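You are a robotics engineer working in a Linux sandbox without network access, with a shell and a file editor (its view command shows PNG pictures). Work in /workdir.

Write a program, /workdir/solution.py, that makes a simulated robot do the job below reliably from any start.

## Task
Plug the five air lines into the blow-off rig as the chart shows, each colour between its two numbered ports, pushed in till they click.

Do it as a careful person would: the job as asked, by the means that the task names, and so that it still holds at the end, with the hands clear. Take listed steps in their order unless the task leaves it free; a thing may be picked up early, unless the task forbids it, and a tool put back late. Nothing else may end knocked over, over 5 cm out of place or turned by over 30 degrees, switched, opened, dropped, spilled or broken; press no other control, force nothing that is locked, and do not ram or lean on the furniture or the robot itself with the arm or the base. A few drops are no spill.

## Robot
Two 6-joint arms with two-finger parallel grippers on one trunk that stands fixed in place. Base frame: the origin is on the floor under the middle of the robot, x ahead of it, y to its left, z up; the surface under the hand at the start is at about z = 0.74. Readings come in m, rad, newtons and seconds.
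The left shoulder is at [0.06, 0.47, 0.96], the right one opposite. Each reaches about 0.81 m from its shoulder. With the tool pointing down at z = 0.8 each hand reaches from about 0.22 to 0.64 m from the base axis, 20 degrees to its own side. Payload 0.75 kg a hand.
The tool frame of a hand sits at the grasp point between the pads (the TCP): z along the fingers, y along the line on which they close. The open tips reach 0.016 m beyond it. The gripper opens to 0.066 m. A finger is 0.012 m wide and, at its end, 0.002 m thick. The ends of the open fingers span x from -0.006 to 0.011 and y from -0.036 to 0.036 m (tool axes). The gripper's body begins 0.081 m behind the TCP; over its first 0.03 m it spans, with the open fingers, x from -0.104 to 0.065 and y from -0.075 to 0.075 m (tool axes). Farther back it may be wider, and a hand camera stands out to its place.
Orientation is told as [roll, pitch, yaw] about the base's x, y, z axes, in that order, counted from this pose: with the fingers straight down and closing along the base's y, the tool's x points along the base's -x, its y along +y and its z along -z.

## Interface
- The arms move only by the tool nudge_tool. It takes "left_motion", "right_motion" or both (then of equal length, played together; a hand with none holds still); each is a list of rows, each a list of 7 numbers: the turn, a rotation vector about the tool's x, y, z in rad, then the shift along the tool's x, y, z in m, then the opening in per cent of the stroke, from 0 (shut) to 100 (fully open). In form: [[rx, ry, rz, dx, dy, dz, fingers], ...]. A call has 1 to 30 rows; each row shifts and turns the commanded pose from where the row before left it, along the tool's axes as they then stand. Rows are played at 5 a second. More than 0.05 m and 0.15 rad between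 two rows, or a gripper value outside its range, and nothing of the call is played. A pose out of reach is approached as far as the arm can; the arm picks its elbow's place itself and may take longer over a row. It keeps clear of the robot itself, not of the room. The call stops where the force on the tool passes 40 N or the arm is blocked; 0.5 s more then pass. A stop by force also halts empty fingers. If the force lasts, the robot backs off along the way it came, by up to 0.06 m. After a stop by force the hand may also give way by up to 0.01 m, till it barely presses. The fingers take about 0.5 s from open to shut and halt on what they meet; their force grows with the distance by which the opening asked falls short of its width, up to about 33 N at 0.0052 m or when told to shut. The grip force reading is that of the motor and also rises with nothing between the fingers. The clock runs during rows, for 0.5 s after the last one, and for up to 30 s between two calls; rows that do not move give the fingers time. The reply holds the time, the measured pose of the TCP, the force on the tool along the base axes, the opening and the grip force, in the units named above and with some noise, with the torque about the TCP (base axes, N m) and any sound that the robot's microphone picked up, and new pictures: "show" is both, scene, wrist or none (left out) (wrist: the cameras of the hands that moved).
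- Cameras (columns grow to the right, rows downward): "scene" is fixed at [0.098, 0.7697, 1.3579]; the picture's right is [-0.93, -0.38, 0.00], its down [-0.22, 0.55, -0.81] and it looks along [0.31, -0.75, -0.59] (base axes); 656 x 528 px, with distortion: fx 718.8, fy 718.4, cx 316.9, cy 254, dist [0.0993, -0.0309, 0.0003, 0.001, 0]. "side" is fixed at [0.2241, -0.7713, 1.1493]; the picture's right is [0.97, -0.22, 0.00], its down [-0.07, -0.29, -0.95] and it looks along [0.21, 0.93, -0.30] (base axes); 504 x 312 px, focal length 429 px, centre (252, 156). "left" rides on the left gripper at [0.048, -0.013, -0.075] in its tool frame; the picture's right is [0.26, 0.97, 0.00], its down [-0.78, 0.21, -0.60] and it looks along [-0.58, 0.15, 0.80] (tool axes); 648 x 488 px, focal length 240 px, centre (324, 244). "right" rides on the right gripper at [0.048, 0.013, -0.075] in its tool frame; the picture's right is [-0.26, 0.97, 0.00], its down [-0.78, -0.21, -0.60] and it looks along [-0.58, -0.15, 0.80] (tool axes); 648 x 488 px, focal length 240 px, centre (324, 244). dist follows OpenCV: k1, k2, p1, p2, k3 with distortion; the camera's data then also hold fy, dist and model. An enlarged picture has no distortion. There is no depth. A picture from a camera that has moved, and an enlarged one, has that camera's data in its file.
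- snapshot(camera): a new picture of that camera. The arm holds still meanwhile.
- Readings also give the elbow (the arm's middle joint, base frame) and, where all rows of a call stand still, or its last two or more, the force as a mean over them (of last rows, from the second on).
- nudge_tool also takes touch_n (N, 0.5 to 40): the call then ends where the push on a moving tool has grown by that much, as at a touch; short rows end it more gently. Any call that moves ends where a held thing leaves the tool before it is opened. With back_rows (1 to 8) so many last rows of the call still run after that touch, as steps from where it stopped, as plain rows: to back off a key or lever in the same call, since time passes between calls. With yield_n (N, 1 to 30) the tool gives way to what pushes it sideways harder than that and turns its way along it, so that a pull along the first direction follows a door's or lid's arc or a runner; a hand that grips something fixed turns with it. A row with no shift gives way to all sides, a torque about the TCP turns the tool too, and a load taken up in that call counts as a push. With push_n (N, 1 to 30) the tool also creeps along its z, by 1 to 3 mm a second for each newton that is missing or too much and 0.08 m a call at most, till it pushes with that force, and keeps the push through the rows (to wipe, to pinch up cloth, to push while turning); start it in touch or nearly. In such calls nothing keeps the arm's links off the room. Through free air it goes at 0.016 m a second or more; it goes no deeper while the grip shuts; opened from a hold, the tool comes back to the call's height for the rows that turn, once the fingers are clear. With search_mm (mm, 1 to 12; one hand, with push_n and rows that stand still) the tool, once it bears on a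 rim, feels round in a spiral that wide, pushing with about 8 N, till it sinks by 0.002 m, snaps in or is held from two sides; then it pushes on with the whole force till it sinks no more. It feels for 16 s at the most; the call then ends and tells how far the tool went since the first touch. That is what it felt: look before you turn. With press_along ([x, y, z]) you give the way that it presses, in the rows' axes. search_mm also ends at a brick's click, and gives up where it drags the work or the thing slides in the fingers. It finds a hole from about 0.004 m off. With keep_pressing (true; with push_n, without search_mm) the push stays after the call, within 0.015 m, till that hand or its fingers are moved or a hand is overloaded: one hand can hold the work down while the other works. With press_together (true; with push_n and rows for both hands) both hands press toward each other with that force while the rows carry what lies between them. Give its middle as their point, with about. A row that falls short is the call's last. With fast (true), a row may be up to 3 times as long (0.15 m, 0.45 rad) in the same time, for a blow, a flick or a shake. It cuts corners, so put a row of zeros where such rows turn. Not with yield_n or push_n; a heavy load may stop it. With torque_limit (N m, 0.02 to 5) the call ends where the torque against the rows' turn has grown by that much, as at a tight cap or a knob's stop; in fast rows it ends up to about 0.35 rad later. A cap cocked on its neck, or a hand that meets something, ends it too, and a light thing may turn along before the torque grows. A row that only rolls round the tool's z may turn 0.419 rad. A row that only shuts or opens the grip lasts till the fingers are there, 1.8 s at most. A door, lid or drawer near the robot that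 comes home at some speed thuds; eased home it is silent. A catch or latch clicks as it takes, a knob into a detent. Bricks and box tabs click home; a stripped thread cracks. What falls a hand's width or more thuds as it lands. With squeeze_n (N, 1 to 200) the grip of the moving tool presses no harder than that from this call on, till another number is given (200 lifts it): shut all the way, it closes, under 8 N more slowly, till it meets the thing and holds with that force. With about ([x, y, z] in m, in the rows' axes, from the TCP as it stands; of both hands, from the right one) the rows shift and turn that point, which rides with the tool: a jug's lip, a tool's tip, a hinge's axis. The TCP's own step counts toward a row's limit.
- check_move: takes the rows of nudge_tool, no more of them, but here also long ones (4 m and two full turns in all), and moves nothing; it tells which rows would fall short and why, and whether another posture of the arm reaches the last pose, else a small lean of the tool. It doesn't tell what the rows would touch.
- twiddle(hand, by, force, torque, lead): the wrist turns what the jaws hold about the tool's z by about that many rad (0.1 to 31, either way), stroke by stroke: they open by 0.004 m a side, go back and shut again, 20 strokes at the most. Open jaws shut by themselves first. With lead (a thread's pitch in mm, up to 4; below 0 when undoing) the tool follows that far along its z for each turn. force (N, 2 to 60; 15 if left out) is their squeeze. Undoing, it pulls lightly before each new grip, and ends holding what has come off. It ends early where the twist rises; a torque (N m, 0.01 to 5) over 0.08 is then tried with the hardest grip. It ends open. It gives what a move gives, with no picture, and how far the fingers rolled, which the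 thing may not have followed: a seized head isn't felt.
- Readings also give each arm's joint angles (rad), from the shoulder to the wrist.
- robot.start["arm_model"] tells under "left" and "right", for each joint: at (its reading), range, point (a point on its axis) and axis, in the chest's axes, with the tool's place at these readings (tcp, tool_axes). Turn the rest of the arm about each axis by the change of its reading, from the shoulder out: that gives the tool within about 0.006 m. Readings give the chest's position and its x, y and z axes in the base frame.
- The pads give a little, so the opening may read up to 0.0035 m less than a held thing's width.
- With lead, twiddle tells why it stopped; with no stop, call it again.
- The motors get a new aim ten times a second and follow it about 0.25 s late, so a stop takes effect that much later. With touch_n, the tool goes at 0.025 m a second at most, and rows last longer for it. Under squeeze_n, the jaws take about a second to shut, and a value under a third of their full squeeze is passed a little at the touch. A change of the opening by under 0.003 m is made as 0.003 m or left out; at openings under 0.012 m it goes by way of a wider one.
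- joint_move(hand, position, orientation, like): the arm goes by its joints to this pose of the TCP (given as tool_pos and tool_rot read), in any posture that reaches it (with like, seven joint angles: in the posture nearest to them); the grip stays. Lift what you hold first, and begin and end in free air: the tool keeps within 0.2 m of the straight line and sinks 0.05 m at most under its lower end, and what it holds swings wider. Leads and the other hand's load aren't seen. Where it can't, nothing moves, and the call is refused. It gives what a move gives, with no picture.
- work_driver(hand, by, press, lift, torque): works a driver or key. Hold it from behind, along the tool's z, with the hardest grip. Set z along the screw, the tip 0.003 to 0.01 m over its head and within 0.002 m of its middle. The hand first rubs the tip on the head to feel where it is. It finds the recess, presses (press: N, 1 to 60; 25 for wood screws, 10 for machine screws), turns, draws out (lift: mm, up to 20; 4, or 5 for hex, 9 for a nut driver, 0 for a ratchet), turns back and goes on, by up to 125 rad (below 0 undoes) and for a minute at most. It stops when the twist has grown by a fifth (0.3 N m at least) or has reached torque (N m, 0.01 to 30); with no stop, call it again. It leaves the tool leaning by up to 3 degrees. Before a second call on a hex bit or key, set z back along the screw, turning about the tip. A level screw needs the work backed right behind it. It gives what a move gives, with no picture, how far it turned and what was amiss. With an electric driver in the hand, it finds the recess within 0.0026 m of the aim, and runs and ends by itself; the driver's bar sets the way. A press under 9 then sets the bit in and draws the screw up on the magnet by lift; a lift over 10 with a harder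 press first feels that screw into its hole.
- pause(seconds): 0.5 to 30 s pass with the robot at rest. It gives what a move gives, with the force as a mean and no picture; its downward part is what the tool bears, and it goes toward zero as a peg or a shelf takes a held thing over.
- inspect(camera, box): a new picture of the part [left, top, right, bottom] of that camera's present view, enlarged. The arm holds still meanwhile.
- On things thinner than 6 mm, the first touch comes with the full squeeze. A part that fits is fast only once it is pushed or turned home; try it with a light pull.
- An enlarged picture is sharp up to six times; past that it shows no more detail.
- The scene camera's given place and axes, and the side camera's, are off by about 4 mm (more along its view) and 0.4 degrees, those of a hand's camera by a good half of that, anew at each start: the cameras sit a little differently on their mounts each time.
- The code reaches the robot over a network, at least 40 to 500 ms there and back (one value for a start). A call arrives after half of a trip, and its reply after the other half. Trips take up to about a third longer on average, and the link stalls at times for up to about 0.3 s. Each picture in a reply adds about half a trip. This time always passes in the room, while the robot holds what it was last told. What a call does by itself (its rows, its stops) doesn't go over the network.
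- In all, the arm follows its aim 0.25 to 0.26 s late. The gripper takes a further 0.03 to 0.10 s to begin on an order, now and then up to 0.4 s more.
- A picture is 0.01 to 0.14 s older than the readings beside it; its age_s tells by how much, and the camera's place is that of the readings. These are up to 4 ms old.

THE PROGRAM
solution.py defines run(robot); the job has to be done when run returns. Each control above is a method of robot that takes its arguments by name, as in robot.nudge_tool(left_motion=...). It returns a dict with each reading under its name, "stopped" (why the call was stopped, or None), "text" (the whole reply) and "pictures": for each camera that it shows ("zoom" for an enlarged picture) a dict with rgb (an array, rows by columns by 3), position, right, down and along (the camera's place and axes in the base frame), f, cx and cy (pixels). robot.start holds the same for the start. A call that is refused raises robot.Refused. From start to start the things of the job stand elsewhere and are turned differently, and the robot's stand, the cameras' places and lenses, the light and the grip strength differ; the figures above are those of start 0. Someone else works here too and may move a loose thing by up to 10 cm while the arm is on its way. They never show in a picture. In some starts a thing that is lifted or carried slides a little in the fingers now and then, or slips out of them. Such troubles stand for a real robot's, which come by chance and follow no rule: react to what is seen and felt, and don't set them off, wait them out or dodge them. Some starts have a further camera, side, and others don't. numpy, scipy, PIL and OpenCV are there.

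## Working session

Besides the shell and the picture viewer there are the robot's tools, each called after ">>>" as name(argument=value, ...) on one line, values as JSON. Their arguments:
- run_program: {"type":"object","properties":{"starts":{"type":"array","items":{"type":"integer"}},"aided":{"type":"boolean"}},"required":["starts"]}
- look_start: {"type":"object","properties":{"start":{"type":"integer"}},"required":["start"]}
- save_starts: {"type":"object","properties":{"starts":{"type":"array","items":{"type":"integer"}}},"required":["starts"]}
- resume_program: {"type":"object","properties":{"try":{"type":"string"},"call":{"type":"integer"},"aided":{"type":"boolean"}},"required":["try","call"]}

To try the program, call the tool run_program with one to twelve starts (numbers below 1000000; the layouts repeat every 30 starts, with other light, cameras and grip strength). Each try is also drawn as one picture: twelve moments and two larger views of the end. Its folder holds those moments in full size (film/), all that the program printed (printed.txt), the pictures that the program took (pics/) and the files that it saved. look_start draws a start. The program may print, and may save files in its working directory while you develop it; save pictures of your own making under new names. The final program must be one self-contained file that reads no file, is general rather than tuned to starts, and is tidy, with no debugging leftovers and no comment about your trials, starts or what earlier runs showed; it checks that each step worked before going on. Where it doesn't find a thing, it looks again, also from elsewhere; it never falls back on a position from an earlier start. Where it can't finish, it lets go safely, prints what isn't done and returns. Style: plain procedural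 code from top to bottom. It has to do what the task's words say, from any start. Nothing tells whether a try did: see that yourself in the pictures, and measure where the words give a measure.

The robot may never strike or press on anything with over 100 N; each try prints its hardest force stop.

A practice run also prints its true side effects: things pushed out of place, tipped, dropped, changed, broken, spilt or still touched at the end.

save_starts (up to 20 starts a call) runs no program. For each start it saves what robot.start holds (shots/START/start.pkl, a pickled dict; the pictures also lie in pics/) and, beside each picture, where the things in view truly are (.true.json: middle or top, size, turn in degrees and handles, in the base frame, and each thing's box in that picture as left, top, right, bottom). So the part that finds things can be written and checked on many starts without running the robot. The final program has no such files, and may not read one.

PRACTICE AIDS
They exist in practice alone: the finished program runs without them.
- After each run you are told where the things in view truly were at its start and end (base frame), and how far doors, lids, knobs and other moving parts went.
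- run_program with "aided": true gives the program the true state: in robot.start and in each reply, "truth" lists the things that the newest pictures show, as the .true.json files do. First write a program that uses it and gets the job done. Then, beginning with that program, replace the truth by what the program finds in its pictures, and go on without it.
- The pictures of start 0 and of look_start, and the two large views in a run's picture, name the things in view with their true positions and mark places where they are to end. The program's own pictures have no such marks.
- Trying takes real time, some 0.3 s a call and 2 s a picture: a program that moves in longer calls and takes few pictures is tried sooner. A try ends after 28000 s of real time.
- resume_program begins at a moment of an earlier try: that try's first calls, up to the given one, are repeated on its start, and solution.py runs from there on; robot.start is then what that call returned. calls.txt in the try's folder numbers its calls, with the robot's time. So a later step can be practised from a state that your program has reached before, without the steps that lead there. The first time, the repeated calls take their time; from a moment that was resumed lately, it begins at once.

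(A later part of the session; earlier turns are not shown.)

```bash
cd /workdir && cat src/a_geom.py src/b_arm.py src/c_fit.py
```

```text
"""Plug the five air lines into the blow-off rig.

All places are in the rig's frame: the origin is on the line through the ports, x runs into the
ports, y to the left and z up. The arms' readings are off by millimetres and degrees, so each
hand camera keeps measuring where it truly is against the rig's face.
"""
import functools
import itertools

import cv2
import numpy as np
from scipy.spatial import cKDTree
from scipy.spatial.transform import Rotation

# The chart: which two ports each colour joins.
CHART = {"green": (2, 6), "blue": (1, 3), "yellow": (5, 9), "red": (4, 8), "black": (7, 10)}
COLOUR = {port: colour for colour, ports in CHART.items() for port in ports}
MATE = {port: sum(CHART[colour]) - port for port, colour in COLOUR.items()}

# The rig's face (m).
PORT_Y = dict(enumerate((0.272, 0.232, 0.172, 0.132, 0.092,
                         0.032, -0.008, -0.070, -0.128, -0.272), 1))
NAME_PLATES = ((1, 2, 0.0365), (3, 5, 0.0561), (6, 7, 0.0361), (8, 9, 0.047), (10, 10, 0.0181))
BENCH = -0.0393
BENCH_IN_BASE = 0.74

# The cells of the map of the bench before the rig (m).
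MAP_CELL = 0.002
MAP_X, MAP_Y = np.arange(-0.3, 0.02, MAP_CELL), np.arange(-0.46, 0.46, MAP_CELL)

# A plug, along its axis from the joint between the coloured and the brass hexagon (m).
PLUG_TIP, PLUG_FRONT, PLUG_BACK, PLUG_BOOT = 0.0258, 0.0116, -0.0155, -0.0225
PLUG_CORNER, PLUG_FLAT, NIPPLE = 0.00808, 0.007, 0.0029
# How deep the tip is when it meets the port's catch and once it has clicked, and where along a
# plug the fingers' heel goes (m).
CATCH_DEPTH, HOME_DEPTH, GRIP_AT = 0.008, 0.014, -0.0065
# The leans of the fingers with which a plug goes into a port, and how far askew they may take it
# (degrees).
TILTS, SKEWS = (15, 20, 25, 30), (0, -11, 11, -22, 22)

# The hand: the rear and front corners of a fingertip in the tool's frame (m), and the openings
# that just take a plug and just take its boot (per cent).
FINGER_HEEL, FINGER_TOE = np.array([0.008, 0.0, 0.016]), np.array([-0.003, 0.0, 0.016])
AJAR, ASTRIDE = 33, 14
JOINTS = [0, 1, 3, 4, 5, 6]
EASY_JOINTS = np.array([0.7, 0.6, 1.4, 0.0, 1.0, 0.7])
# How far a joint's aim leads it while it turns up or down (rad).
LEAD_UP = np.array([0.003, 0.007, 0.009, 0.004, 0.001, 0.004])
LEAD_DOWN = np.array([-0.003, -0.026, -0.005, -0.004, -0.005, -0.004])
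# The joints' stiffness (N m per rad).
STIFFNESS = np.array([150.0, 215.0, 470.0, 56.0, 130.0, 30.0])
# How large an arm's errors may be: the shift of its base, the five terms of each joint (see
# joint_terms), and the shift and turn of the camera's seat.
ERROR_SPREAD = np.r_[[0.008] * 3, 0.02, 0.015, 0.015, 0.035, 0.03, 0.035, [0.012] * 6, [0.003] * 12,
                     [0.001] * 3, [0.003] * 3, [0.002] * 3, [0.005] * 3]
FINGERS_DOWN = np.diag([-1.0, 1.0, -1.0])
X, Y, Z = np.eye(3)


class Trouble(Exception):
    """A step did not work."""


# ---------------------------------------------------------------- poses

def pose(position=(0, 0, 0), turn=np.eye(3)):
    matrix = np.eye(4)
    matrix[:3, :3], matrix[:3, 3] = turn, position
    return matrix


def euler(axes, angles):
    return Rotation.from_euler(axes, angles, degrees=True).as_matrix()


def inverse(a):
    return pose(-a[:3, :3].T @ a[:3, 3], a[:3, :3].T)


def placed(a, points):
    return np.asarray(points) @ a[:3, :3].T + a[:3, 3]


def shifted(a, shift):
    return pose(a[:3, 3] + shift, a[:3, :3])


def moved(a, change):
    """The pose after a shift and a turn about its own origin, both along the outer axes."""
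    return pose(a[:3, 3] + change[:3], cv2.Rodrigues(np.array(change[3:], float))[0] @ a[:3, :3])


def change_to(a, b):
    return np.r_[b[:3, 3] - a[:3, 3], Rotation.from_matrix(b[:3, :3] @ a[:3, :3].T).as_rotvec()]


def hand_pose(position, tilt, yaw=0.0, roll=0.0):
    """Fingers leaning forward by tilt, rolled about the forward line, then turned (degrees)."""
    return pose(position, euler("yxz", [-tilt, roll, yaw]) @ FINGERS_DOWN)


def unit(vectors):
    return vectors / (np.linalg.norm(vectors, axis=-1, keepdims=True) + 1e-12)


# ---------------------------------------------------------------- the arms

def read_pose(reply, hand):
    turn = Rotation.from_euler("xyz", reply[hand + "_tool_rot"]).as_matrix()
    return pose(reply[hand + "_tool_pos"], turn @ FINGERS_DOWN)


def camera_pose(picture):
    axes = np.array([picture["right"], picture["down"], picture["along"]]).T
    return pose(picture["position"], Rotation.from_matrix(axes).as_matrix())


def new_arm(start, hand):
    """All that is kept about one arm."""
    model, chest = start["arm_model"][hand], np.array(start["chest position"])
    at = np.array(model["at"])[JOINTS]
    arm = {"hand": hand, "side": 1 if hand == "left" else -1, "at": at,
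           "range": np.array(model["range"])[JOINTS],
           "points": np.array(model["point"])[JOINTS] + chest,
           "axes": unit(np.array(model["axis"])[JOINTS]),
           "tool": pose(model["tcp"] + chest,
                        Rotation.from_matrix(np.array(model["tool_axes"]).T).as_matrix()),
           "seat": inverse(read_pose(start, hand)) @ camera_pose(start["pictures"][hand]),
           "errors": np.zeros(len(ERROR_SPREAD)), "doubt": np.diag(ERROR_SPREAD ** 2),
           "base": np.eye(4), "joints": at, "aim": at, "measured_at": at,
           "lens": start["pictures"][hand], "grip": 100.0}
    take_readings(arm, start)
    arm["aim"] = arm["joints"]
    return arm


def forward(arm, joints):
    """The tool's pose in the base frame, and how it changes with each joint."""
    turns = Rotation.from_rotvec(arm["axes"] * (joints - arm["at"])[:, None]).as_matrix()
    link, points, axes = np.eye(4), [], []
    for turn, point, axis in zip(turns, arm["points"], arm["axes"]):
        points.append(placed(link, point))
        axes.append(link[:3, :3] @ axis)
        link = link @ pose(point - turn @ point, turn)
    tool = link @ arm["tool"]
    return tool, np.r_[np.cross(axes, tool[:3, 3] - np.array(points)).T, np.array(axes).T]


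def backward(arm, tool, joints):
    """The joints near the given ones that put the tool at a pose in the base frame, or None."""
    for _ in range(40):
        now, rates = forward(arm, joints)
        miss = change_to(now, tool)
        if np.abs(miss).max() < 2e-6:
            return joints
        step = np.linalg.solve(rates.T @ rates + 1e-6 * np.eye(6), rates.T @ miss)
        joints = np.clip(joints + step * min(1, 0.3 / np.abs(step).max()), *arm["range"].T)
    return None


def joint_terms(arm, joints):
    """Each joint's error is an offset, a slope, a ripple and the play in its gears."""
    angle = joints - arm["at"]
    return np.hstack([np.diag(term) for term in
                      (np.ones(6), angle, np.sin(3 * angle), np.cos(3 * angle), np.ones(6))])


def true_tool(arm, joints=None):
    joints = arm["joints"] if joints is None else joints
    tool = forward(arm, joints + joint_terms(arm, joints) @ arm["errors"][3:33])[0]
    return shifted(arm["base"] @ tool, arm["errors"][:3])


def true_seat(arm):
    return moved(arm["seat"], arm["errors"][33:])


def joints_for(arm, tool):
    """The readings at which the tool truly has this pose with the wrist bent the usual way, or None
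    if it is out of reach."""
    target = inverse(arm["base"]) @ shifted(tool, -arm["errors"][:3])
    true = backward(arm, target, EASY_JOINTS)
    if true is not None and true[4] < 0:
        half_turn = np.pi * np.sign(true[3])
        true = backward(arm, target, true + [0, 0, 0, -half_turn, -2 * true[4], half_turn])
    if true is None:
        return None
    joints = true - joint_terms(arm, true) @ arm["errors"][3:33]
    return true - joint_terms(arm, joints) @ arm["errors"][3:33]


def expected_camera(arm, picture):
    """Where the hand camera should truly be, and how that depends on the arm's errors. An arm creeps
    while it waits, so its joints are read anew from the picture's data."""
    joints = backward(arm, camera_pose(picture) @ inverse(arm["seat"]), arm["joints"])
    joints = arm["joints"] = arm["joints"] if joints is None else joints
    kept = np.exp(-np.abs(joints - arm["measured_at"]) / 0.2)
    fading = np.r_[np.ones(27), kept, np.ones(6)]
    arm["errors"] = arm["errors"] * fading
    arm["doubt"] = arm["doubt"] * np.outer(fading, fading)
    arm["doubt"][27:33, 27:33] += np.diag((1 - kept ** 2) * ERROR_SPREAD[27:33] ** 2)
    arm["measured_at"] = joints
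    tool = true_tool(arm)
    camera = tool @ true_seat(arm)
    rates = np.kron(np.eye(2), arm["base"][:3, :3]) @ forward(arm, joints)[1]
    rates[:3] += np.cross(rates[3:].T, camera[:3, 3] - tool[:3, 3]).T
    return camera, np.hstack([np.eye(6)[:, :3], rates @ joint_terms(arm, joints),
                              np.kron(np.eye(2), tool[:3, :3])])


def learn(arm, rates, expected_doubt, change, doubt):
    """A Kalman step on the arm's errors, after a fit has changed a pose and narrowed its doubt."""
    gain = arm["doubt"] @ rates.T @ np.linalg.inv(expected_doubt)
    arm["errors"] = arm["errors"] + gain @ change
    arm["doubt"] = arm["doubt"] - gain @ (expected_doubt - doubt) @ gain.T


def take_readings(arm, reply, loaded=False):
    hand = arm["hand"]
    read = np.array(reply[hand + "_joint angles"])[JOINTS]
    fine = backward(arm, read_pose(reply, hand), read)
    arm["joints"] = read if fine is None or np.abs(fine - read).max() > 0.01 else fine
    arm["reply"] = reply
    if not loaded:
        arm["aim"] = np.clip(arm["aim"], arm["joints"] + LEAD_DOWN - 0.005,
                             arm["joints"] + LEAD_UP + 0.005)


def send(robot, arm, aims, grip=None, rest=1, loaded=False):
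    """Play aims (poses in the base frame), one row each. Tells whether all were played."""
    arm["grip"] = arm["grip"] if grip is None else float(np.clip(grip, 0, 100))
    last, joints, rows = forward(arm, arm["aim"])[0], arm["aim"], []
    for aim in aims:
        step = inverse(last) @ aim
        turn = Rotation.from_matrix(step[:3, :3]).as_rotvec()
        rows.append([*np.round(turn, 5).tolist(), *step[:3, 3].tolist(), arm["grip"]])
        last, reached = aim, backward(arm, aim, joints)
        joints = joints if reached is None else reached
    rows += [[0, 0, 0, 0, 0, 0, arm["grip"]]] * rest
    for first in range(0, len(rows), 30):
        reply = robot.nudge_tool(**{arm["hand"] + "_motion": rows[first:first + 30]})
        if reply["stopped"]:
            break
    arm["aim"] = joints
    take_readings(arm, reply, loaded)
    if reply["stopped"] and "now the measured one" in reply["stopped"]:
        arm["aim"] = arm["joints"]
    trace("send", arm, rows=len(rows), stopped=reply["stopped"])
    return not reply["stopped"]


def line_between(a, b, stride):
    change = change_to(a, b)
    count = max(np.linalg.norm(change[:3]) / stride, np.linalg.norm(change[3:]) / 0.1, 1)
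    return [moved(a, change * part) for part in np.linspace(0, 1, int(np.ceil(count)) + 1)[1:]]


def leading(arm, joints, way):
    """The aim that leads the joints for a move of the tool (shift and turn, base frame)."""
    share = np.clip(0.5 + np.linalg.solve(forward(arm, joints)[1], way) / 0.02, 0, 1)
    return joints + LEAD_DOWN + (LEAD_UP - LEAD_DOWN) * share


def straight(arm, direction):
    return np.r_[arm["base"][:3, :3].T @ direction * 0.02, 0, 0, 0]


def sweep(arm, a, b, stride):
    """Aims from one set of joints to another. The tool goes straight but turns as the joints would
    turn it, which keeps the wrist from straightening on the way."""
    coarse = [forward(arm, joints)[0] for joints in np.linspace(a, b, 9)]
    turn = 8 * max(np.linalg.norm(change_to(*pair)[3:]) for pair in zip(coarse, coarse[1:]))
    start, end = coarse[0][:3, 3], coarse[-1][:3, 3]
    count = int(max(np.linalg.norm(end - start) / stride, turn / 0.1, np.abs(b - a).max() / 0.15)) + 2
    return [pose(place, forward(arm, joints)[0][:3, :3]) for place, joints in
            zip(np.linspace(start, end, count)[1:], np.linspace(a, b, count)[1:])]


def toward(arm, joints, tool):
    """The readings at which the tool is at a pose, or as far on its way there as the arm reaches."""
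    here = true_tool(arm, joints)
    for part in np.linspace(1, 0.1, 10):
        found = joints_for(arm, moved(here, part * change_to(here, tool)))
        if found is not None and found[4] > 0.12:
            return found
    return joints


def travel(robot, arm, tools, grip=None, stride=0.025, onward=None):
    """Go through true poses in straight lines. The last aim leads the joints for the way that the
    hand goes next (onward) or else the way that it came."""
    stops = [arm["joints"]]
    for tool in tools:
        stops.append(toward(arm, stops[-1], tool))
    came = change_to(forward(arm, stops[-2])[0], forward(arm, stops[-1])[0])
    last = leading(arm, stops[-1], came if onward is None else straight(arm, onward))
    aims = [arm["aim"], *stops[1:-1], last]
    return send(robot, arm, [aim for pair in zip(aims, aims[1:]) for aim in sweep(arm, *pair, stride)], grip)


def slide(robot, arm, shift, stride=0.01, **options):
    """Shift the aim without turning it."""
    aim = forward(arm, arm["aim"])[0]
    end = shifted(aim, arm["base"][:3, :3].T @ shift)
    return send(robot, arm, line_between(aim, end, stride), **options)


def glide(robot, arm, point, goal, steps):
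    """Bring a point of the tool to a goal in steps, each making up for what the last one missed."""
    start = placed(true_tool(arm), point)
    for part in np.linspace(0, 1, steps + 1)[1:]:
        target = start + (goal - start) * part
        if not slide(robot, arm, target - placed(true_tool(arm), point)):
            return False
    return True


def set_grip(robot, arm, grip):
    send(robot, arm, [], grip, rest=3)
    return arm["reply"][arm["hand"] + "_grip_width"]


# ---------------------------------------------------------------- fitting edges to pictures

def project(picture, points):
    """Pixels of points given in the camera's frame."""
    flat = points[..., :2] / np.maximum(points[..., 2:], 1e-3)
    if "dist" in picture:
        radius = np.minimum((flat ** 2).sum(-1, keepdims=True), 1)
        flat = flat * (1 + picture["dist"][0] * radius + picture["dist"][1] * radius ** 2)
    return flat * [picture["f"], picture.get("fy", picture["f"])] + [picture["cx"], picture["cy"]]


def sample(image, pixels):
    """The image's values at the pixels; nan outside of it."""
    grid = pixels.reshape(-1, pixels.shape[-2], 2).astype(np.float32)
    parts = [cv2.remap(image, grid[first:first + 30000], None, cv2.INTER_LINEAR,
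                       borderMode=cv2.BORDER_CONSTANT, borderValue=(np.nan,) * 4)
             for first in range(0, len(grid), 30000)]
    return np.concatenate(parts).reshape(*pixels.shape[:-1], -1)


def channels(picture, blur=0.8):
    """Brightness, red less green, green less blue, and a mark on large dark parts (the hands)."""
    rgb = cv2.GaussianBlur(picture["rgb"].astype(np.float32), (0, 0), blur)
    size = int(picture["f"] / 240 * 4) * 2 + 1
    dark = (cv2.GaussianBlur(rgb.max(2), (0, 0), 1.5) < 58).astype(np.uint8)
    dark = cv2.morphologyEx(dark, cv2.MORPH_OPEN, np.ones((size + 4, size + 4), np.uint8))
    dark = cv2.dilate(dark, np.ones((size, size), np.uint8))
    return np.dstack([rgb.mean(2), rgb[..., 0] - rgb[..., 1], rgb[..., 1] - rgb[..., 2],
                      dark.astype(np.float32)])


def find_edges(image, pixels, normals, rises, reach):
    """How far along its normal each edge lies, and how plainly it shows (0 to 1). rises weighs
    the channels that grow along the normal; without it, any change of colour counts."""
    steps = np.arange(-reach - 1.5, reach + 1.6, 0.5)
    values = sample(image, pixels[:, None] + normals[:, None] * steps[:, None])
    inside = np.isfinite(values).all((1, 2))
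    values = np.nan_to_num(values)
    slopes, steps = values[:, 4:, :3] - values[:, :-4, :3], steps[2:-2]
    if rises is None:
        slopes = np.linalg.norm(slopes, axis=2)
    else:
        slopes = np.maximum((slopes * rises[:, None]).sum(2), 0) * (values[:, 2:-2, 3] < 0.5)
    peaks = (slopes[:, 1:-1] >= slopes[:, 2:]) & (slopes[:, 1:-1] >= slopes[:, :-2])
    merit = np.sqrt(slopes[:, 1:-1]) * peaks * np.exp(-(steps[1:-1] / reach) ** 2)
    best, each = merit.argmax(1) + 1, np.arange(len(pixels))
    before, top, after = (slopes[each, best + side] for side in (-1, 0, 1))
    fine = 0.25 * np.clip((after - before) / np.maximum(2 * top - before - after, 1e-3), -2, 2)
    plain = np.clip((top - 3.5) / 14, 0, 1) * peaks[each, best - 1] * inside
    return steps[best] + fine, plain, inside & (values[:, len(steps) // 2 + 2, 3] < 0.5)


def fit_pose(picture, image, edges, seen, first, expected, doubt, reaches):
    """Refine a pose till a model's edges lie on the picture's.

    edges(pose) gives the model's points, a direction across or along each edge, and the rises;
    seen(pose, points) puts them in the camera's frame. Gives the pose, the doubt that is left and
    how well each edge point agrees (0 to 1, nan where it is out of sight)."""
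    now, prior = first, np.linalg.inv(doubt)
    for reach in reaches:
        points, along, across, rises = edges(now)
        pixels = project(picture, seen(now, points))
        normals = unit(project(picture, seen(now, points + along * 1e-4)) - pixels) @ [[0, -1], [1, 0]]
        if rises is not None:
            inward = project(picture, seen(now, points + across * 1e-4)) - pixels
            normals *= np.sign((inward * normals).sum(1))[:, None]
        offsets, plain, clear = find_edges(image, pixels, normals, rises, reach)
        found, scale = pixels + normals * offsets[:, None], max(0.35 * reach, 0.6)
        rates = np.stack([((project(picture, seen(moved(now, step), points)) - pixels)
                           * normals).sum(1) / 1e-5 for step in np.eye(6) * 1e-5], 1)
        for _ in range(3):
            miss = ((found - project(picture, seen(now, points))) * normals).sum(1)
            weights = plain / (1 + (miss / scale) ** 2) ** 2 / scale ** 2
            sureness = rates.T @ (rates * weights[:, None]) + prior
            pull = rates.T @ (weights * miss) + prior @ change_to(now, expected)
            now = moved(now, np.linalg.solve(sureness, pull))
    agreement = plain * np.exp(-0.5 * (miss / scale) ** 2)
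    if rises is not None:
        agreement = np.where(clear, agreement, np.nan)
    return now, np.linalg.inv(sureness), agreement


def from_camera(camera, points):
    return placed(inverse(camera), points)


def spaced(a, b, count):
    return list(np.linspace(a, b, 2 * count + 1)[1::2])


def spread_of(*sizes):
    return np.diag(np.square(sizes))
```

```bash
cd /workdir && cat src/d_rig.py src/e_plug.py src/f_find.py
```

```text
# ---------------------------------------------------------------- the rig

def rig_edges():
    """Points on the edges of the rig's face: place, direction along the edge, direction across it
    and what rises that way."""
    brighter, warmer, rows = (1, 0, 0), (0, 1, 1), []

    def frame(middle, half, top, bottom, wide, high):
        corners = [np.array([0, middle + y, z]) for y, z in
                   ((half, top), (-half, top), (-half, bottom), (half, bottom))]
        for index, (inward, count) in enumerate(((-Z, wide), (Y, high), (Z, wide), (-Y, high))):
            for point in spaced(corners[index], corners[(index + 1) % 4], count):
                rows.append((point, np.cross(inward, X), inward, brighter))

    for y in PORT_Y.values():
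        for count, radius, sense in ((16, 0.008, -1), (8, 0.0043, 1)):
            for angle in (np.arange(count) + 0.5) * 2 * np.pi / count:
                out = np.array([0, np.cos(angle), np.sin(angle)])
                rows.append(([0.0004, y, 0] + out * radius, np.cross(out, X), out * sense, warmer))
        frame(y, 0.01115, 0.033, 0.0147, 4, 4)
    for first, last, half in NAME_PLATES:
        frame((PORT_Y[first] + PORT_Y[last]) / 2, half, -0.01775, -0.02835, int(half / 0.0036), 2)
    for point in spaced([0.0017, 0.29, BENCH], [0.0017, -0.29, BENCH], 60):
        rows.append((point, Y, -Z, warmer))
    return [np.array(column, float) for column in zip(*rows)]


RIG_EDGES = rig_edges()


def contrast(picture, image, pairs, rises):
    """For each trial, how many pairs of points (camera frame) straddle an edge as they should."""
    values = sample(image, project(picture, pairs).reshape(len(pairs), -1, 2))
    values = values.reshape(len(pairs), -1, 2, 4)
    rise = ((values[:, :, 0, :3] - values[:, :, 1, :3]) * rises).sum(2)
    return np.nansum(np.clip(rise / 30, -1, 1) * (values[..., 3].sum(2) < 0.1), 1)


def straddling(step):
    points, _, across, rises = (column[::step] for column in RIG_EDGES)
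    return np.stack([points + across * 0.002, points - across * 0.002], 1), rises


def search_rig(pictures):
    """The rig's pose in the base frame, roughly, from pictures of the fixed cameras."""
    pairs, rises = straddling(3)
    for middle, half in ((PORT_Y[4], 0.06), ((PORT_Y[6] + PORT_Y[7]) / 2, 0.04)):
        for side in (1, -1):
            for x in np.linspace(0.01, 0.055, 6):
                edge = np.array([x, middle + side * half, 0.038])
                pairs = np.r_[pairs, [[edge + side * 0.012 * Y, edge - side * 0.012 * Y]]]
                rises = np.r_[rises, [[0, 1, 1]]]
    images = [channels(picture, 1.2) for picture in pictures]
    grid = np.mgrid[0.44:0.68:0.004, -0.2:0.2:0.004, 0:1].reshape(3, -1).T
    grid[:, 2] = BENCH_IN_BASE - BENCH
    trials = []
    for yaw in np.arange(-7.5, 7.6, 1.5):
        points = (pairs @ euler("z", yaw).T)[None] + grid[:, None, None]
        scores = sum(contrast(picture, image, from_camera(camera_pose(picture), points), rises)
                     for picture, image in zip(pictures, images))
        trials.append((scores.max(), yaw, scores.argmax()))
    score, yaw, index = max(trials)
    return pose(grid[index], euler("z", yaw)), score


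def likely_turns(picture, camera):
    """A hand camera's pose after each of the few turns that best put the rig where it is seen."""
    pairs, rises = straddling(2)
    angles = np.mgrid[-10:10.1:0.7, -10:10.1:0.7, -9:9.1:1.5].reshape(3, -1).T
    turns = Rotation.from_rotvec(np.radians(angles)).as_matrix()
    scores = contrast(picture, channels(picture, 1.5), from_camera(camera, pairs)[None] @ turns[:, None], rises)
    poses = []
    for _ in range(6):
        poses.append(camera @ pose(turn=turns[scores.argmax()]))
        scores[np.linalg.norm(angles - angles[scores.argmax()], axis=1) < 3] = -np.inf
    return poses


def search_camera(picture, image, expected):
    """A camera's pose by a whole picture of the rig alone. A fit may settle on the nearest ports
    only, so it is shaken along the ways that it is least sure of for as long as that helps."""
    def fit(guess):
        camera, left, agreement = fit_pose(picture, image, lambda _: RIG_EDGES, from_camera, guess, guess,
                                           spread_of(*[0.02] * 3, *[0.1] * 3), (8, 6, 4, 3, 2, 2))
        return np.nansum(agreement), camera, left

    count, camera, guesses = -np.inf, expected, likely_turns(picture, expected)
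    while True:
        best = max(map(fit, guesses), key=lambda one: one[0])
        if best[0] < count + 3:
            return camera
        count, camera, left = best
        rates = left[:, :3] @ np.linalg.inv(left[:3, :3])
        guesses = [moved(camera, rates @ shift) for shift in itertools.product((-0.012, 0, 0.012), repeat=3)]


def locate_camera(arm, picture, search=False):
    """The camera's true pose from the rig in its picture, which also teaches the arm's errors.
    Also gives the share of the rig's edges that agree, or 0 if the rig was not seen."""
    expected, rates = expected_camera(arm, picture)
    doubt = rates @ arm["doubt"] @ rates.T + spread_of(*[0.0004] * 3, *[0.0012] * 3)
    image, reaches = channels(picture), np.array([5, 3.5, 2.5, 2]) * (picture["f"] / 240) ** 0.6
    first = search_camera(picture, image, expected) if search else expected
    camera, left, agreement = fit_pose(picture, image, lambda _: RIG_EDGES, from_camera,
                                       first, expected, doubt, reaches)
    count, change = np.nansum(agreement), change_to(expected, camera)
    share = count / max(np.isfinite(agreement).sum(), 1)
    surprise = change @ np.linalg.solve(doubt, change)
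    trace("rig", arm, picture, camera=camera, count=count, share=share, surprise=surprise, change=change)
    if count < (80 if search else 15) or share < 0.25 or surprise > 60:
        return expected, 0
    learn(arm, rates, doubt, change, left + spread_of(*[0.0001] * 3, *[0.0005] * 3))
    return camera, share


def finger_edges(side):
    """Points on the outline of the open fingertips, in the tool's frame, as rig_edges gives them."""
    rows = []
    for sense, corners in ((-side, ((5.0, 43.8), (8.0, 34.8), (-2.7, 33.4), (-12.0, 36.8))),
                           (side, ((5.4, 43.9), (7.7, 34.1), (-1.4, 33.2), (-9.7, 38.8)))):
        corners = np.array([(x, sense * y, 16) for x, y in corners]) / 1000
        for a, b in zip(corners, corners[1:]):
            for point in spaced(a, b, 8)[1:-1]:
                out = unit(np.cross(b - a, Z))
                rows.append((point, b - a, out * np.sign(out @ (point - corners.mean(0))), (1, 0, 0)))
    return [np.array(column, float) for column in zip(*rows)]


def locate_fingers(arm, pictures):
    """Learn how the camera sits on the hand from the open fingertips. They stand out plainly in the
    mean of several pictures. Tells whether they were found."""
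    picture = dict(pictures[0], rgb=np.mean([picture["rgb"] for picture in pictures], 0))
    image, outline = channels(picture), finger_edges(arm["side"])
    image[..., 0], image[..., 3] = 60 * np.log(image[..., 0] + 10), 0
    expected, rates = true_seat(arm), np.eye(len(ERROR_SPREAD))[33:]
    doubt = rates @ arm["doubt"] @ rates.T + spread_of(*[0.0004] * 3, *[0.001] * 3)
    fits = [fit_pose(picture, image, lambda _: outline, from_camera, shifted(expected, shift),
                     expected, doubt, (12, 9, 6, 4, 3, 2))
            for shift in itertools.product((-0.002, 0.002), (-0.002, 0.002), (-0.005, 0, 0.005))]
    seat, left, agreement = max(fits, key=lambda fit: np.nanmean(fit[2]))
    trace("fingers", arm, pictures[0], change=change_to(expected, seat), share=np.nanmean(agreement), good=sum(np.nanmean(f[2]) > np.nanmean(agreement) - 0.03 for f in fits))
    if np.nanmean(agreement) < 0.55:
        return False
    learn(arm, rates, doubt, change_to(expected, seat), left)
    return True

# ---------------------------------------------------------------- one plug

def behind_hexagon(points, eye):
    """Which points of a plug its own body hides from the eye (all in the plug's frame)."""
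    angles = np.radians(np.arange(30, 360, 60))
    faces = np.r_[np.c_[0 * angles, np.cos(angles), np.sin(angles)], [X, -X]]
    limits = np.r_[[PLUG_FLAT] * 6, PLUG_FRONT, -PLUG_BACK] - 0.0002
    rates = (eye - points) @ faces.T
    parts = (limits - points @ faces.T) / np.where(np.abs(rates) < 1e-9, 1e-9, rates)
    return np.where(rates < 0, parts, 0).max(1) < np.where(rates > 0, parts, 1).min(1)


def plug_edges(eye):
    """Points on the edges of a plug that show from the eye, and the direction of each edge."""
    points, along = [], []

    def edge(a, b, count):
        points.extend(np.linspace(0.85 * a + 0.15 * b, 0.15 * a + 0.85 * b, count))
        along.extend([unit(b - a)] * count)

    def corner(x, index):
        angle = index * np.pi / 3
        return np.array([x, PLUG_CORNER * np.cos(angle), PLUG_CORNER * np.sin(angle)])

    facing = [unit(corner(0, k) + corner(0, k + 1)) @ eye > 0.011 for k in range(6)]
    for k in range(6):
        if facing[k] or facing[k - 1]:
            edge(corner(0, k), corner(PLUG_FRONT, k), 5)
            edge(corner(0, k), corner(PLUG_BACK, k), 6)
        if facing[k]:
            edge(corner(0, k), corner(0, k + 1), 4)
            edge(corner(PLUG_FRONT, k), corner(PLUG_FRONT, k + 1), 4)
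        if facing[k] != (eye[0] < PLUG_BOOT):
            edge(corner(PLUG_BACK, k), corner(PLUG_BACK, k + 1), 4)
    up = unit(eye * [0, 1, 1])
    side = np.cross(X, up)
    for sense in (side, -side):
        edge(X * PLUG_FRONT + sense * NIPPLE, X * (PLUG_TIP - 0.003) + sense * NIPPLE, 9)
        edge(X * PLUG_BACK + sense * 0.0041, X * PLUG_BOOT + sense * 0.0031, 3)
    for angle in np.linspace(-0.9, 0.9, 5):
        points.append(X * PLUG_TIP + (up * np.cos(angle) + side * np.sin(angle)) * 0.002)
        along.append(side * np.cos(angle) - up * np.sin(angle))
    points, along = np.array(points), np.array(along)
    shown = ~behind_hexagon(points, eye)
    return points[shown], along[shown], None, None


def fit_plug(picture, image, camera, guess, doubt):
    """Refine a plug's pose. Gives the pose and how well it agrees (0 to 1)."""
    scale = picture["f"] / np.linalg.norm(guess[:3, 3] - camera[:3, 3]) / 1000
    reaches = np.maximum(np.array([2.5, 2, 1.5, 1, 0.7, 0.5, 0.4]) * scale, 1.5)
    plug, _, agreement = fit_pose(
        picture, image, lambda now: plug_edges(from_camera(now, camera[:3, 3])),
        lambda now, points: placed(inverse(camera) @ now, points),
        guess, guess, doubt, reaches[:np.sum(reaches > 1.5) + 2])
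    return plug, agreement.mean()


def close_look(robot, arm, points, least=150):
    """An enlarged picture from the hand camera of the part that holds these points."""
    lens = arm["lens"]
    pixels = project(lens, from_camera(true_tool(arm) @ true_seat(arm), points))
    height, width = lens["rgb"].shape[:2]
    low, high = pixels.min(0), pixels.max(0)
    size = np.array([width, height]) * min(max(*((high - low) / [width, height]), least / width), 1)
    corner = np.clip((low + high - size) / 2, 0, [width, height] - size)
    box = np.round(np.r_[corner, corner + size]).astype(int).tolist()
    return robot.inspect(camera=arm["hand"], box=box)["pictures"]["zoom"]



# ---------------------------------------------------------------- finding the loose plugs

def ramp(values, low, high):
    return np.clip((values - low) / (high - low), 0, 1)


def finger_mask(picture, seat):
    """Where the open fingers hide the view."""
    mask = np.zeros(picture["rgb"].shape[:2], np.uint8)
    for side in (1, -1):
        corners = [(x, side * y, z) for z, xs, ys in ((0.016, (-0.006, 0.009), (0.032, 0.037)),
                                                      (-0.045, (-0.032, 0.022), (0.035, 0.09)))
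                   for x in xs for y in ys]
        pixels = project(picture, from_camera(seat, corners))
        cv2.fillConvexPoly(mask, cv2.convexHull(np.clip(pixels, -9000, 9000).astype(np.int32)), 1)
    return mask > 0


def tones(picture):
    """Red over green, green over blue and the brightness, all as logarithms."""
    blur = 0.6 * np.sqrt(picture["f"] / 240)
    rgb = np.log(cv2.GaussianBlur(picture["rgb"].astype(np.float32), (0, 0), blur) + 6)
    return np.dstack([rgb[..., 0] - rgb[..., 1], rgb[..., 1] - rgb[..., 2], rgb.max(2)])


def wide_paints(arm, picture, camera):
    """The paints in a whole picture, nan behind the open fingers. Notes the bench's tones."""
    seen = tones(picture)
    seen[finger_mask(picture, true_seat(arm))] = np.nan
    bench = on_bench(picture, camera, seen, BENCH)[MAP_X < -0.02][:, np.abs(MAP_Y) < 0.31]
    arm["bench"] = np.nanmedian(bench, (0, 1))
    return paints(seen - arm["bench"])


def paints(against_bench):
    """For each pixel, how plainly it shows each line's colour and, last, the brass."""
    red, warm, light = np.moveaxis(against_bench, 2, 0)
    colours = {"green": ramp(-red, 0.15, 0.4) * ramp(warm, -0.35, -0.15),
               "blue": ramp(-warm, 0.4, 0.7) * ramp(-red, 0.25, 0.45),
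               "yellow": ramp(warm, 0.12, 0.32) * ramp(red, -0.3, -0.15) * ramp(-red, -0.4, -0.25),
               "red": ramp(red, 0.2, 0.45),
               "black": ramp(-light, 0.25, 0.55) * ramp(-warm, 0.03, 0.15) * ramp(red, -0.45, -0.3)
               * ramp(-red, -0.2, -0.05)}
    colours["black"] *= 1 - cv2.dilate(np.nan_to_num(colours["blue"]), np.ones((3, 3)))
    glint = ramp(light, 0.25, 0.45) * ramp(warm, -0.3, -0.15) * (1 - colours["red"]) * (1 - colours["green"])
    brass = np.maximum(colours["yellow"], glint)
    return np.dstack([colours[colour] for colour in CHART] + [brass]).astype(np.float32)


def on_bench(picture, camera, image, height):
    """An image as seen from above, at the map's cells."""
    cells = np.dstack(np.meshgrid(MAP_X, MAP_Y, [height], indexing="ij"))
    points = from_camera(camera, cells)
    pixels = np.where(points[..., 2:] > 0.02, project(picture, points), -9)
    return np.dstack([sample(np.ascontiguousarray(layer), pixels) for layer in np.moveaxis(image, 2, 0)])


def painted_cells(picture, camera, shades):
    """For each line's colour, the cells of the map that show it."""
    painted = on_bench(picture, camera, shades, BENCH + 0.004) > 0.6
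    cells = np.dstack(np.meshgrid(MAP_X, MAP_Y, indexing="ij"))
    return {colour: cells[painted[..., index]] for index, colour in enumerate(CHART)}


def stencil(yaw, *boxes):
    """A filter that sums up weighed means over boxes (from, to, least and most aside, weight) laid
    out along a plug."""
    cells = np.dstack(np.mgrid[-22:23, -22:23]) * MAP_CELL @ euler("z", yaw)[:2, :2]
    along, aside, total = cells[..., 0], np.abs(cells[..., 1]), 0
    for start, end, inner, outer, weight in boxes:
        inside = np.minimum(np.minimum(along - start, end - along),
                            np.minimum(aside - inner, outer - aside))
        inside = ramp(inside, -MAP_CELL / 2, MAP_CELL / 2)
        total = total + weight * inside / inside.sum()
    return total.astype(np.float32)


def plug_guesses(layers, colour):
    """The places on a map that look most like a plug of this colour."""
    own, brass = (np.nan_to_num(layers[..., index]) for index in (list(CHART).index(colour), -1))
    yaws, scores = np.arange(-180, 180, 10), []
    for yaw in yaws:
        body = cv2.filter2D(own, -1, stencil(yaw, (-0.014, -0.002, -1, 0.005, 1),
                                             (-0.014, 0.0, 0.012, 0.016, -0.6)))
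        front = cv2.filter2D(brass, -1, stencil(yaw, (0.002, 0.010, -1, 0.005, 1),
                                                (0.017, 0.024, 0.007, 0.011, -0.5)))
        ends = cv2.filter2D(own, -1, stencil(yaw, (-0.04, -0.018, -1, 0.003, 1)))
        ends += cv2.filter2D(brass, -1, stencil(yaw, (0.012, 0.022, -1, 0.002, 1),
                                                (0.03, 0.042, -1, 0.004, -1)))
        scores.append(np.sqrt(np.maximum(body, 0) * np.maximum(front, 0)) * (0.7 + 0.2 * ends)
                      * (MAP_X + max(np.cos(np.radians(yaw)) * 0.02, 0.003) < 0.003)[:, None])
    best, turn = np.max(scores, 0), np.argmax(scores, 0)
    peaks = (best == cv2.dilate(best.astype(np.float32), np.ones((7, 7)))) & (best > 0.4)
    return [lying(MAP_X[i], MAP_Y[j], yaws[turn[i, j]])
            for i, j in sorted(np.argwhere(peaks), key=lambda cell: -best[tuple(cell)])[:8]]


def likeness(picture, shades, camera, plugs, colour):
    """How well the colours in a picture fit a plug at each of these poses (1 at best)."""
    up = unit(from_camera(plugs[len(plugs) // 2], camera[:3, 3]) * [0, 1, 1])
    side, views, own = np.cross(X, up), inverse(camera) @ plugs, list(CHART).index(colour)

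    def mean(layer, start, end, radius, angles):
        points = np.array([X * x + radius * (up * np.cos(angle) + side * np.sin(angle))
                           for x in np.linspace(start, end, 5) for angle in np.radians(angles)])
        pixels = project(picture, points @ views[:, :3, :3].swapaxes(1, 2) + views[:, None, :3, 3])
        return np.nan_to_num(sample(np.ascontiguousarray(shades[..., layer]), pixels)).mean((1, 2))

    top, flanks = (-55, -25, 0, 25, 55), (-90, 90)
    hexagons = np.sqrt(mean(own, -0.015, -0.0007, PLUG_FLAT, top) * mean(-1, 0.0007, 0.011, PLUG_FLAT, top))
    ends = mean(-1, 0.014, 0.0235, 0.002, (-30, 30)) + mean(own, -0.032, -0.018, 0.0015, (-30, 30))
    beside = (mean(own, -0.015, 0, 0.0105, flanks) + mean(-1, 0, 0.0116, 0.0105, flanks)
              + mean(-1, 0.018, 0.026, 0.0055, flanks) + mean(own, -0.032, -0.023, 0.006, flanks)
              + mean(-1, 0.03, 0.038, 0.001, flanks))
    return hexagons * (0.6 + 0.2 * ends) - 0.15 * beside


def best_fit(picture, image, shades, camera, guesses, colour, doubt):
    """The score and the pose of the guess that settles best on the edges and colours."""
    fits = []
    for guess in guesses:
        plug, edges = fit_plug(picture, image, camera, guess, doubt)
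        fits.append((edges * likeness(picture, shades, camera, plug[None], colour)[0], plug))
        if fits[-1][0] > 0.55:
            break
    return max(fits, key=lambda fit: fit[0])


def spread_out(guess, *ranges):
    """Poses around a guess, over ranges of shifts along and across it, pitches and yaws."""
    steps = np.mgrid[ranges].reshape(4, -1).T
    trials = np.tile(np.eye(4), (len(steps), 1, 1))
    trials[:, :2, 3], trials[:, :3, :3] = steps[:, :2], euler("yz", steps[:, 2:])
    return guess @ trials


def rolled(guesses):
    return [guess @ pose(turn=euler("x", roll)) for guess in guesses for roll in (0, 20, -20)]


def fit_lying(picture, image, shades, camera, guess, colour):
    """Settle a guess first by the colours and then by the edges: flat on the bench or, where that
    fits badly, rolled and propped up by the hoses. Gives its score and pose."""
    trials = spread_out(guess, *np.s_[-0.012:0.0121:0.002, -0.008:0.0081:0.002, 0:1, -24:25:6])
    scores = likeness(picture, shades, camera, trials, colour)
    guess = trials[scores.argmax()]
    if scores.max() < 0.3:
        return 0, guess
    flat = best_fit(picture, image, shades, camera, [guess @ pose(X * slip) for slip in (0, 0.0025, -0.0025)],
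                    colour, spread_of(0.004, 0.004, 0.0015, 0.06, 0.06, 0.12))
    if flat[0] > 0.45 or scores.max() < 0.4:
        return flat
    sight, guesses = (camera - guess)[:3, 3], [guess]
    for height in (0.005, 0.014, 0.025):
        trials = spread_out(shifted(guess, sight / sight[2] * height),
                            *np.s_[-0.004:0.0041:0.002, -0.002:0.0021:0.002, -36:13:12, -16:17:8])
        guesses.append(trials[likeness(picture, shades, camera, trials, colour).argmax()])
    score, plug = best_fit(picture, image, shades, camera, rolled(guesses), colour,
                           spread_of(0.005, 0.005, 0.005, 0.12, 0.12, 0.12))
    return (score - 0.07, plug) if score - 0.07 > flat[0] and plug[2, 3] > BENCH + 0.003 else flat


def fit_held(arm, picture, held, colour):
    """How a plug sits between the fingers, in which it may have slid, swung or rolled from the
    given pose. Gives the score and the pose."""
    image, shades, seat = channels(picture), paints(tones(picture) - arm["bench"]), true_seat(arm)
    steps = np.mgrid[-0.012:0.0121:0.0015, -0.006:0.0091:0.0015, -30:31:6].reshape(3, -1).T
    trials = np.tile(held, (len(steps), 1, 1))
    trials[:, [0, 2], 3] += steps[:, :2]
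    trials[:, :3, :3] = euler("y", steps[:, 2:]) @ held[:3, :3]
    scores = likeness(picture, shades, seat, trials, colour)
    scores -= 0.02 * np.linalg.norm(steps / [0.01, 0.01, 20], axis=1)
    stayed, slid = (best_fit(picture, image, shades, seat, rolled(guesses), colour,
                             spread_of(0.004, 0.001, 0.004, 0.1, 0.15, 0.1))
                    for guesses in ([held], trials[np.argsort(-scores)[:9:3]]))
    return max(stayed, (slid[0] - 0.07, slid[1]), key=lambda fit: fit[0])


def fit_in_port(arm, picture, camera, port):
    """The score of a plug of the right colour in a port, and how deep it is."""
    image, shades = channels(picture), paints(tones(picture) - arm["bench"])
    trials = np.array([pose([0, PORT_Y[port], 0], euler("y", -droop)) @ pose(X * (depth - PLUG_TIP))
                       for depth in np.arange(0.002, 0.0151, 0.001) for droop in (0, 2, 4)])
    scores = likeness(picture, shades, camera, trials, COLOUR[port])
    guesses = rolled([in_port(port), *trials[np.argsort(-scores)[:9:3]]])
    score, plug = best_fit(picture, image, shades, camera, guesses, COLOUR[port],
                           spread_of(0.003, 0.0005, 0.0005, 0.15, 0.02, 0.02))
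    return score, placed(plug, X * PLUG_TIP)[0]


def body_line(plug, start=-0.014, end=0.011):
    return placed(plug, np.outer(np.linspace(start, end, 8), X))[:, :2]


def nearest(points, others):
    return np.linalg.norm(points[:, None] - others, axis=2).min(initial=1)


def distinct(plugs):
    """The best of all findings that take up the same room."""
    kept = []
    for plug in sorted(plugs, key=lambda plug: -plug["score"]):
        if all(nearest(body_line(plug["pose"]), body_line(other["pose"])) > 0.009 for other in kept):
            kept.append(plug)
    return kept


def find_plugs(picture, camera, shades, colours, near=None):
    """The loose plugs of these colours in a picture, or only those near a place."""
    image, layers, found = channels(picture), on_bench(picture, camera, shades, BENCH + 0.01), []
    for colour in colours:
        for guess in plug_guesses(layers, colour):
            if near is not None and np.linalg.norm((guess - near)[:2, 3]) > 0.06:
                continue
            for turn in (0, 180) if colour == "yellow" else (0,):
                score, plug = fit_lying(picture, image, shades, camera, guess @ pose(turn=euler("z", turn)), colour)
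                if score > 0.15 and body_line(plug, PLUG_BOOT, PLUG_TIP)[:, 0].max() < 0.007:
                    found.append({"colour": colour, "pose": plug, "score": score})
    return distinct(found)
```

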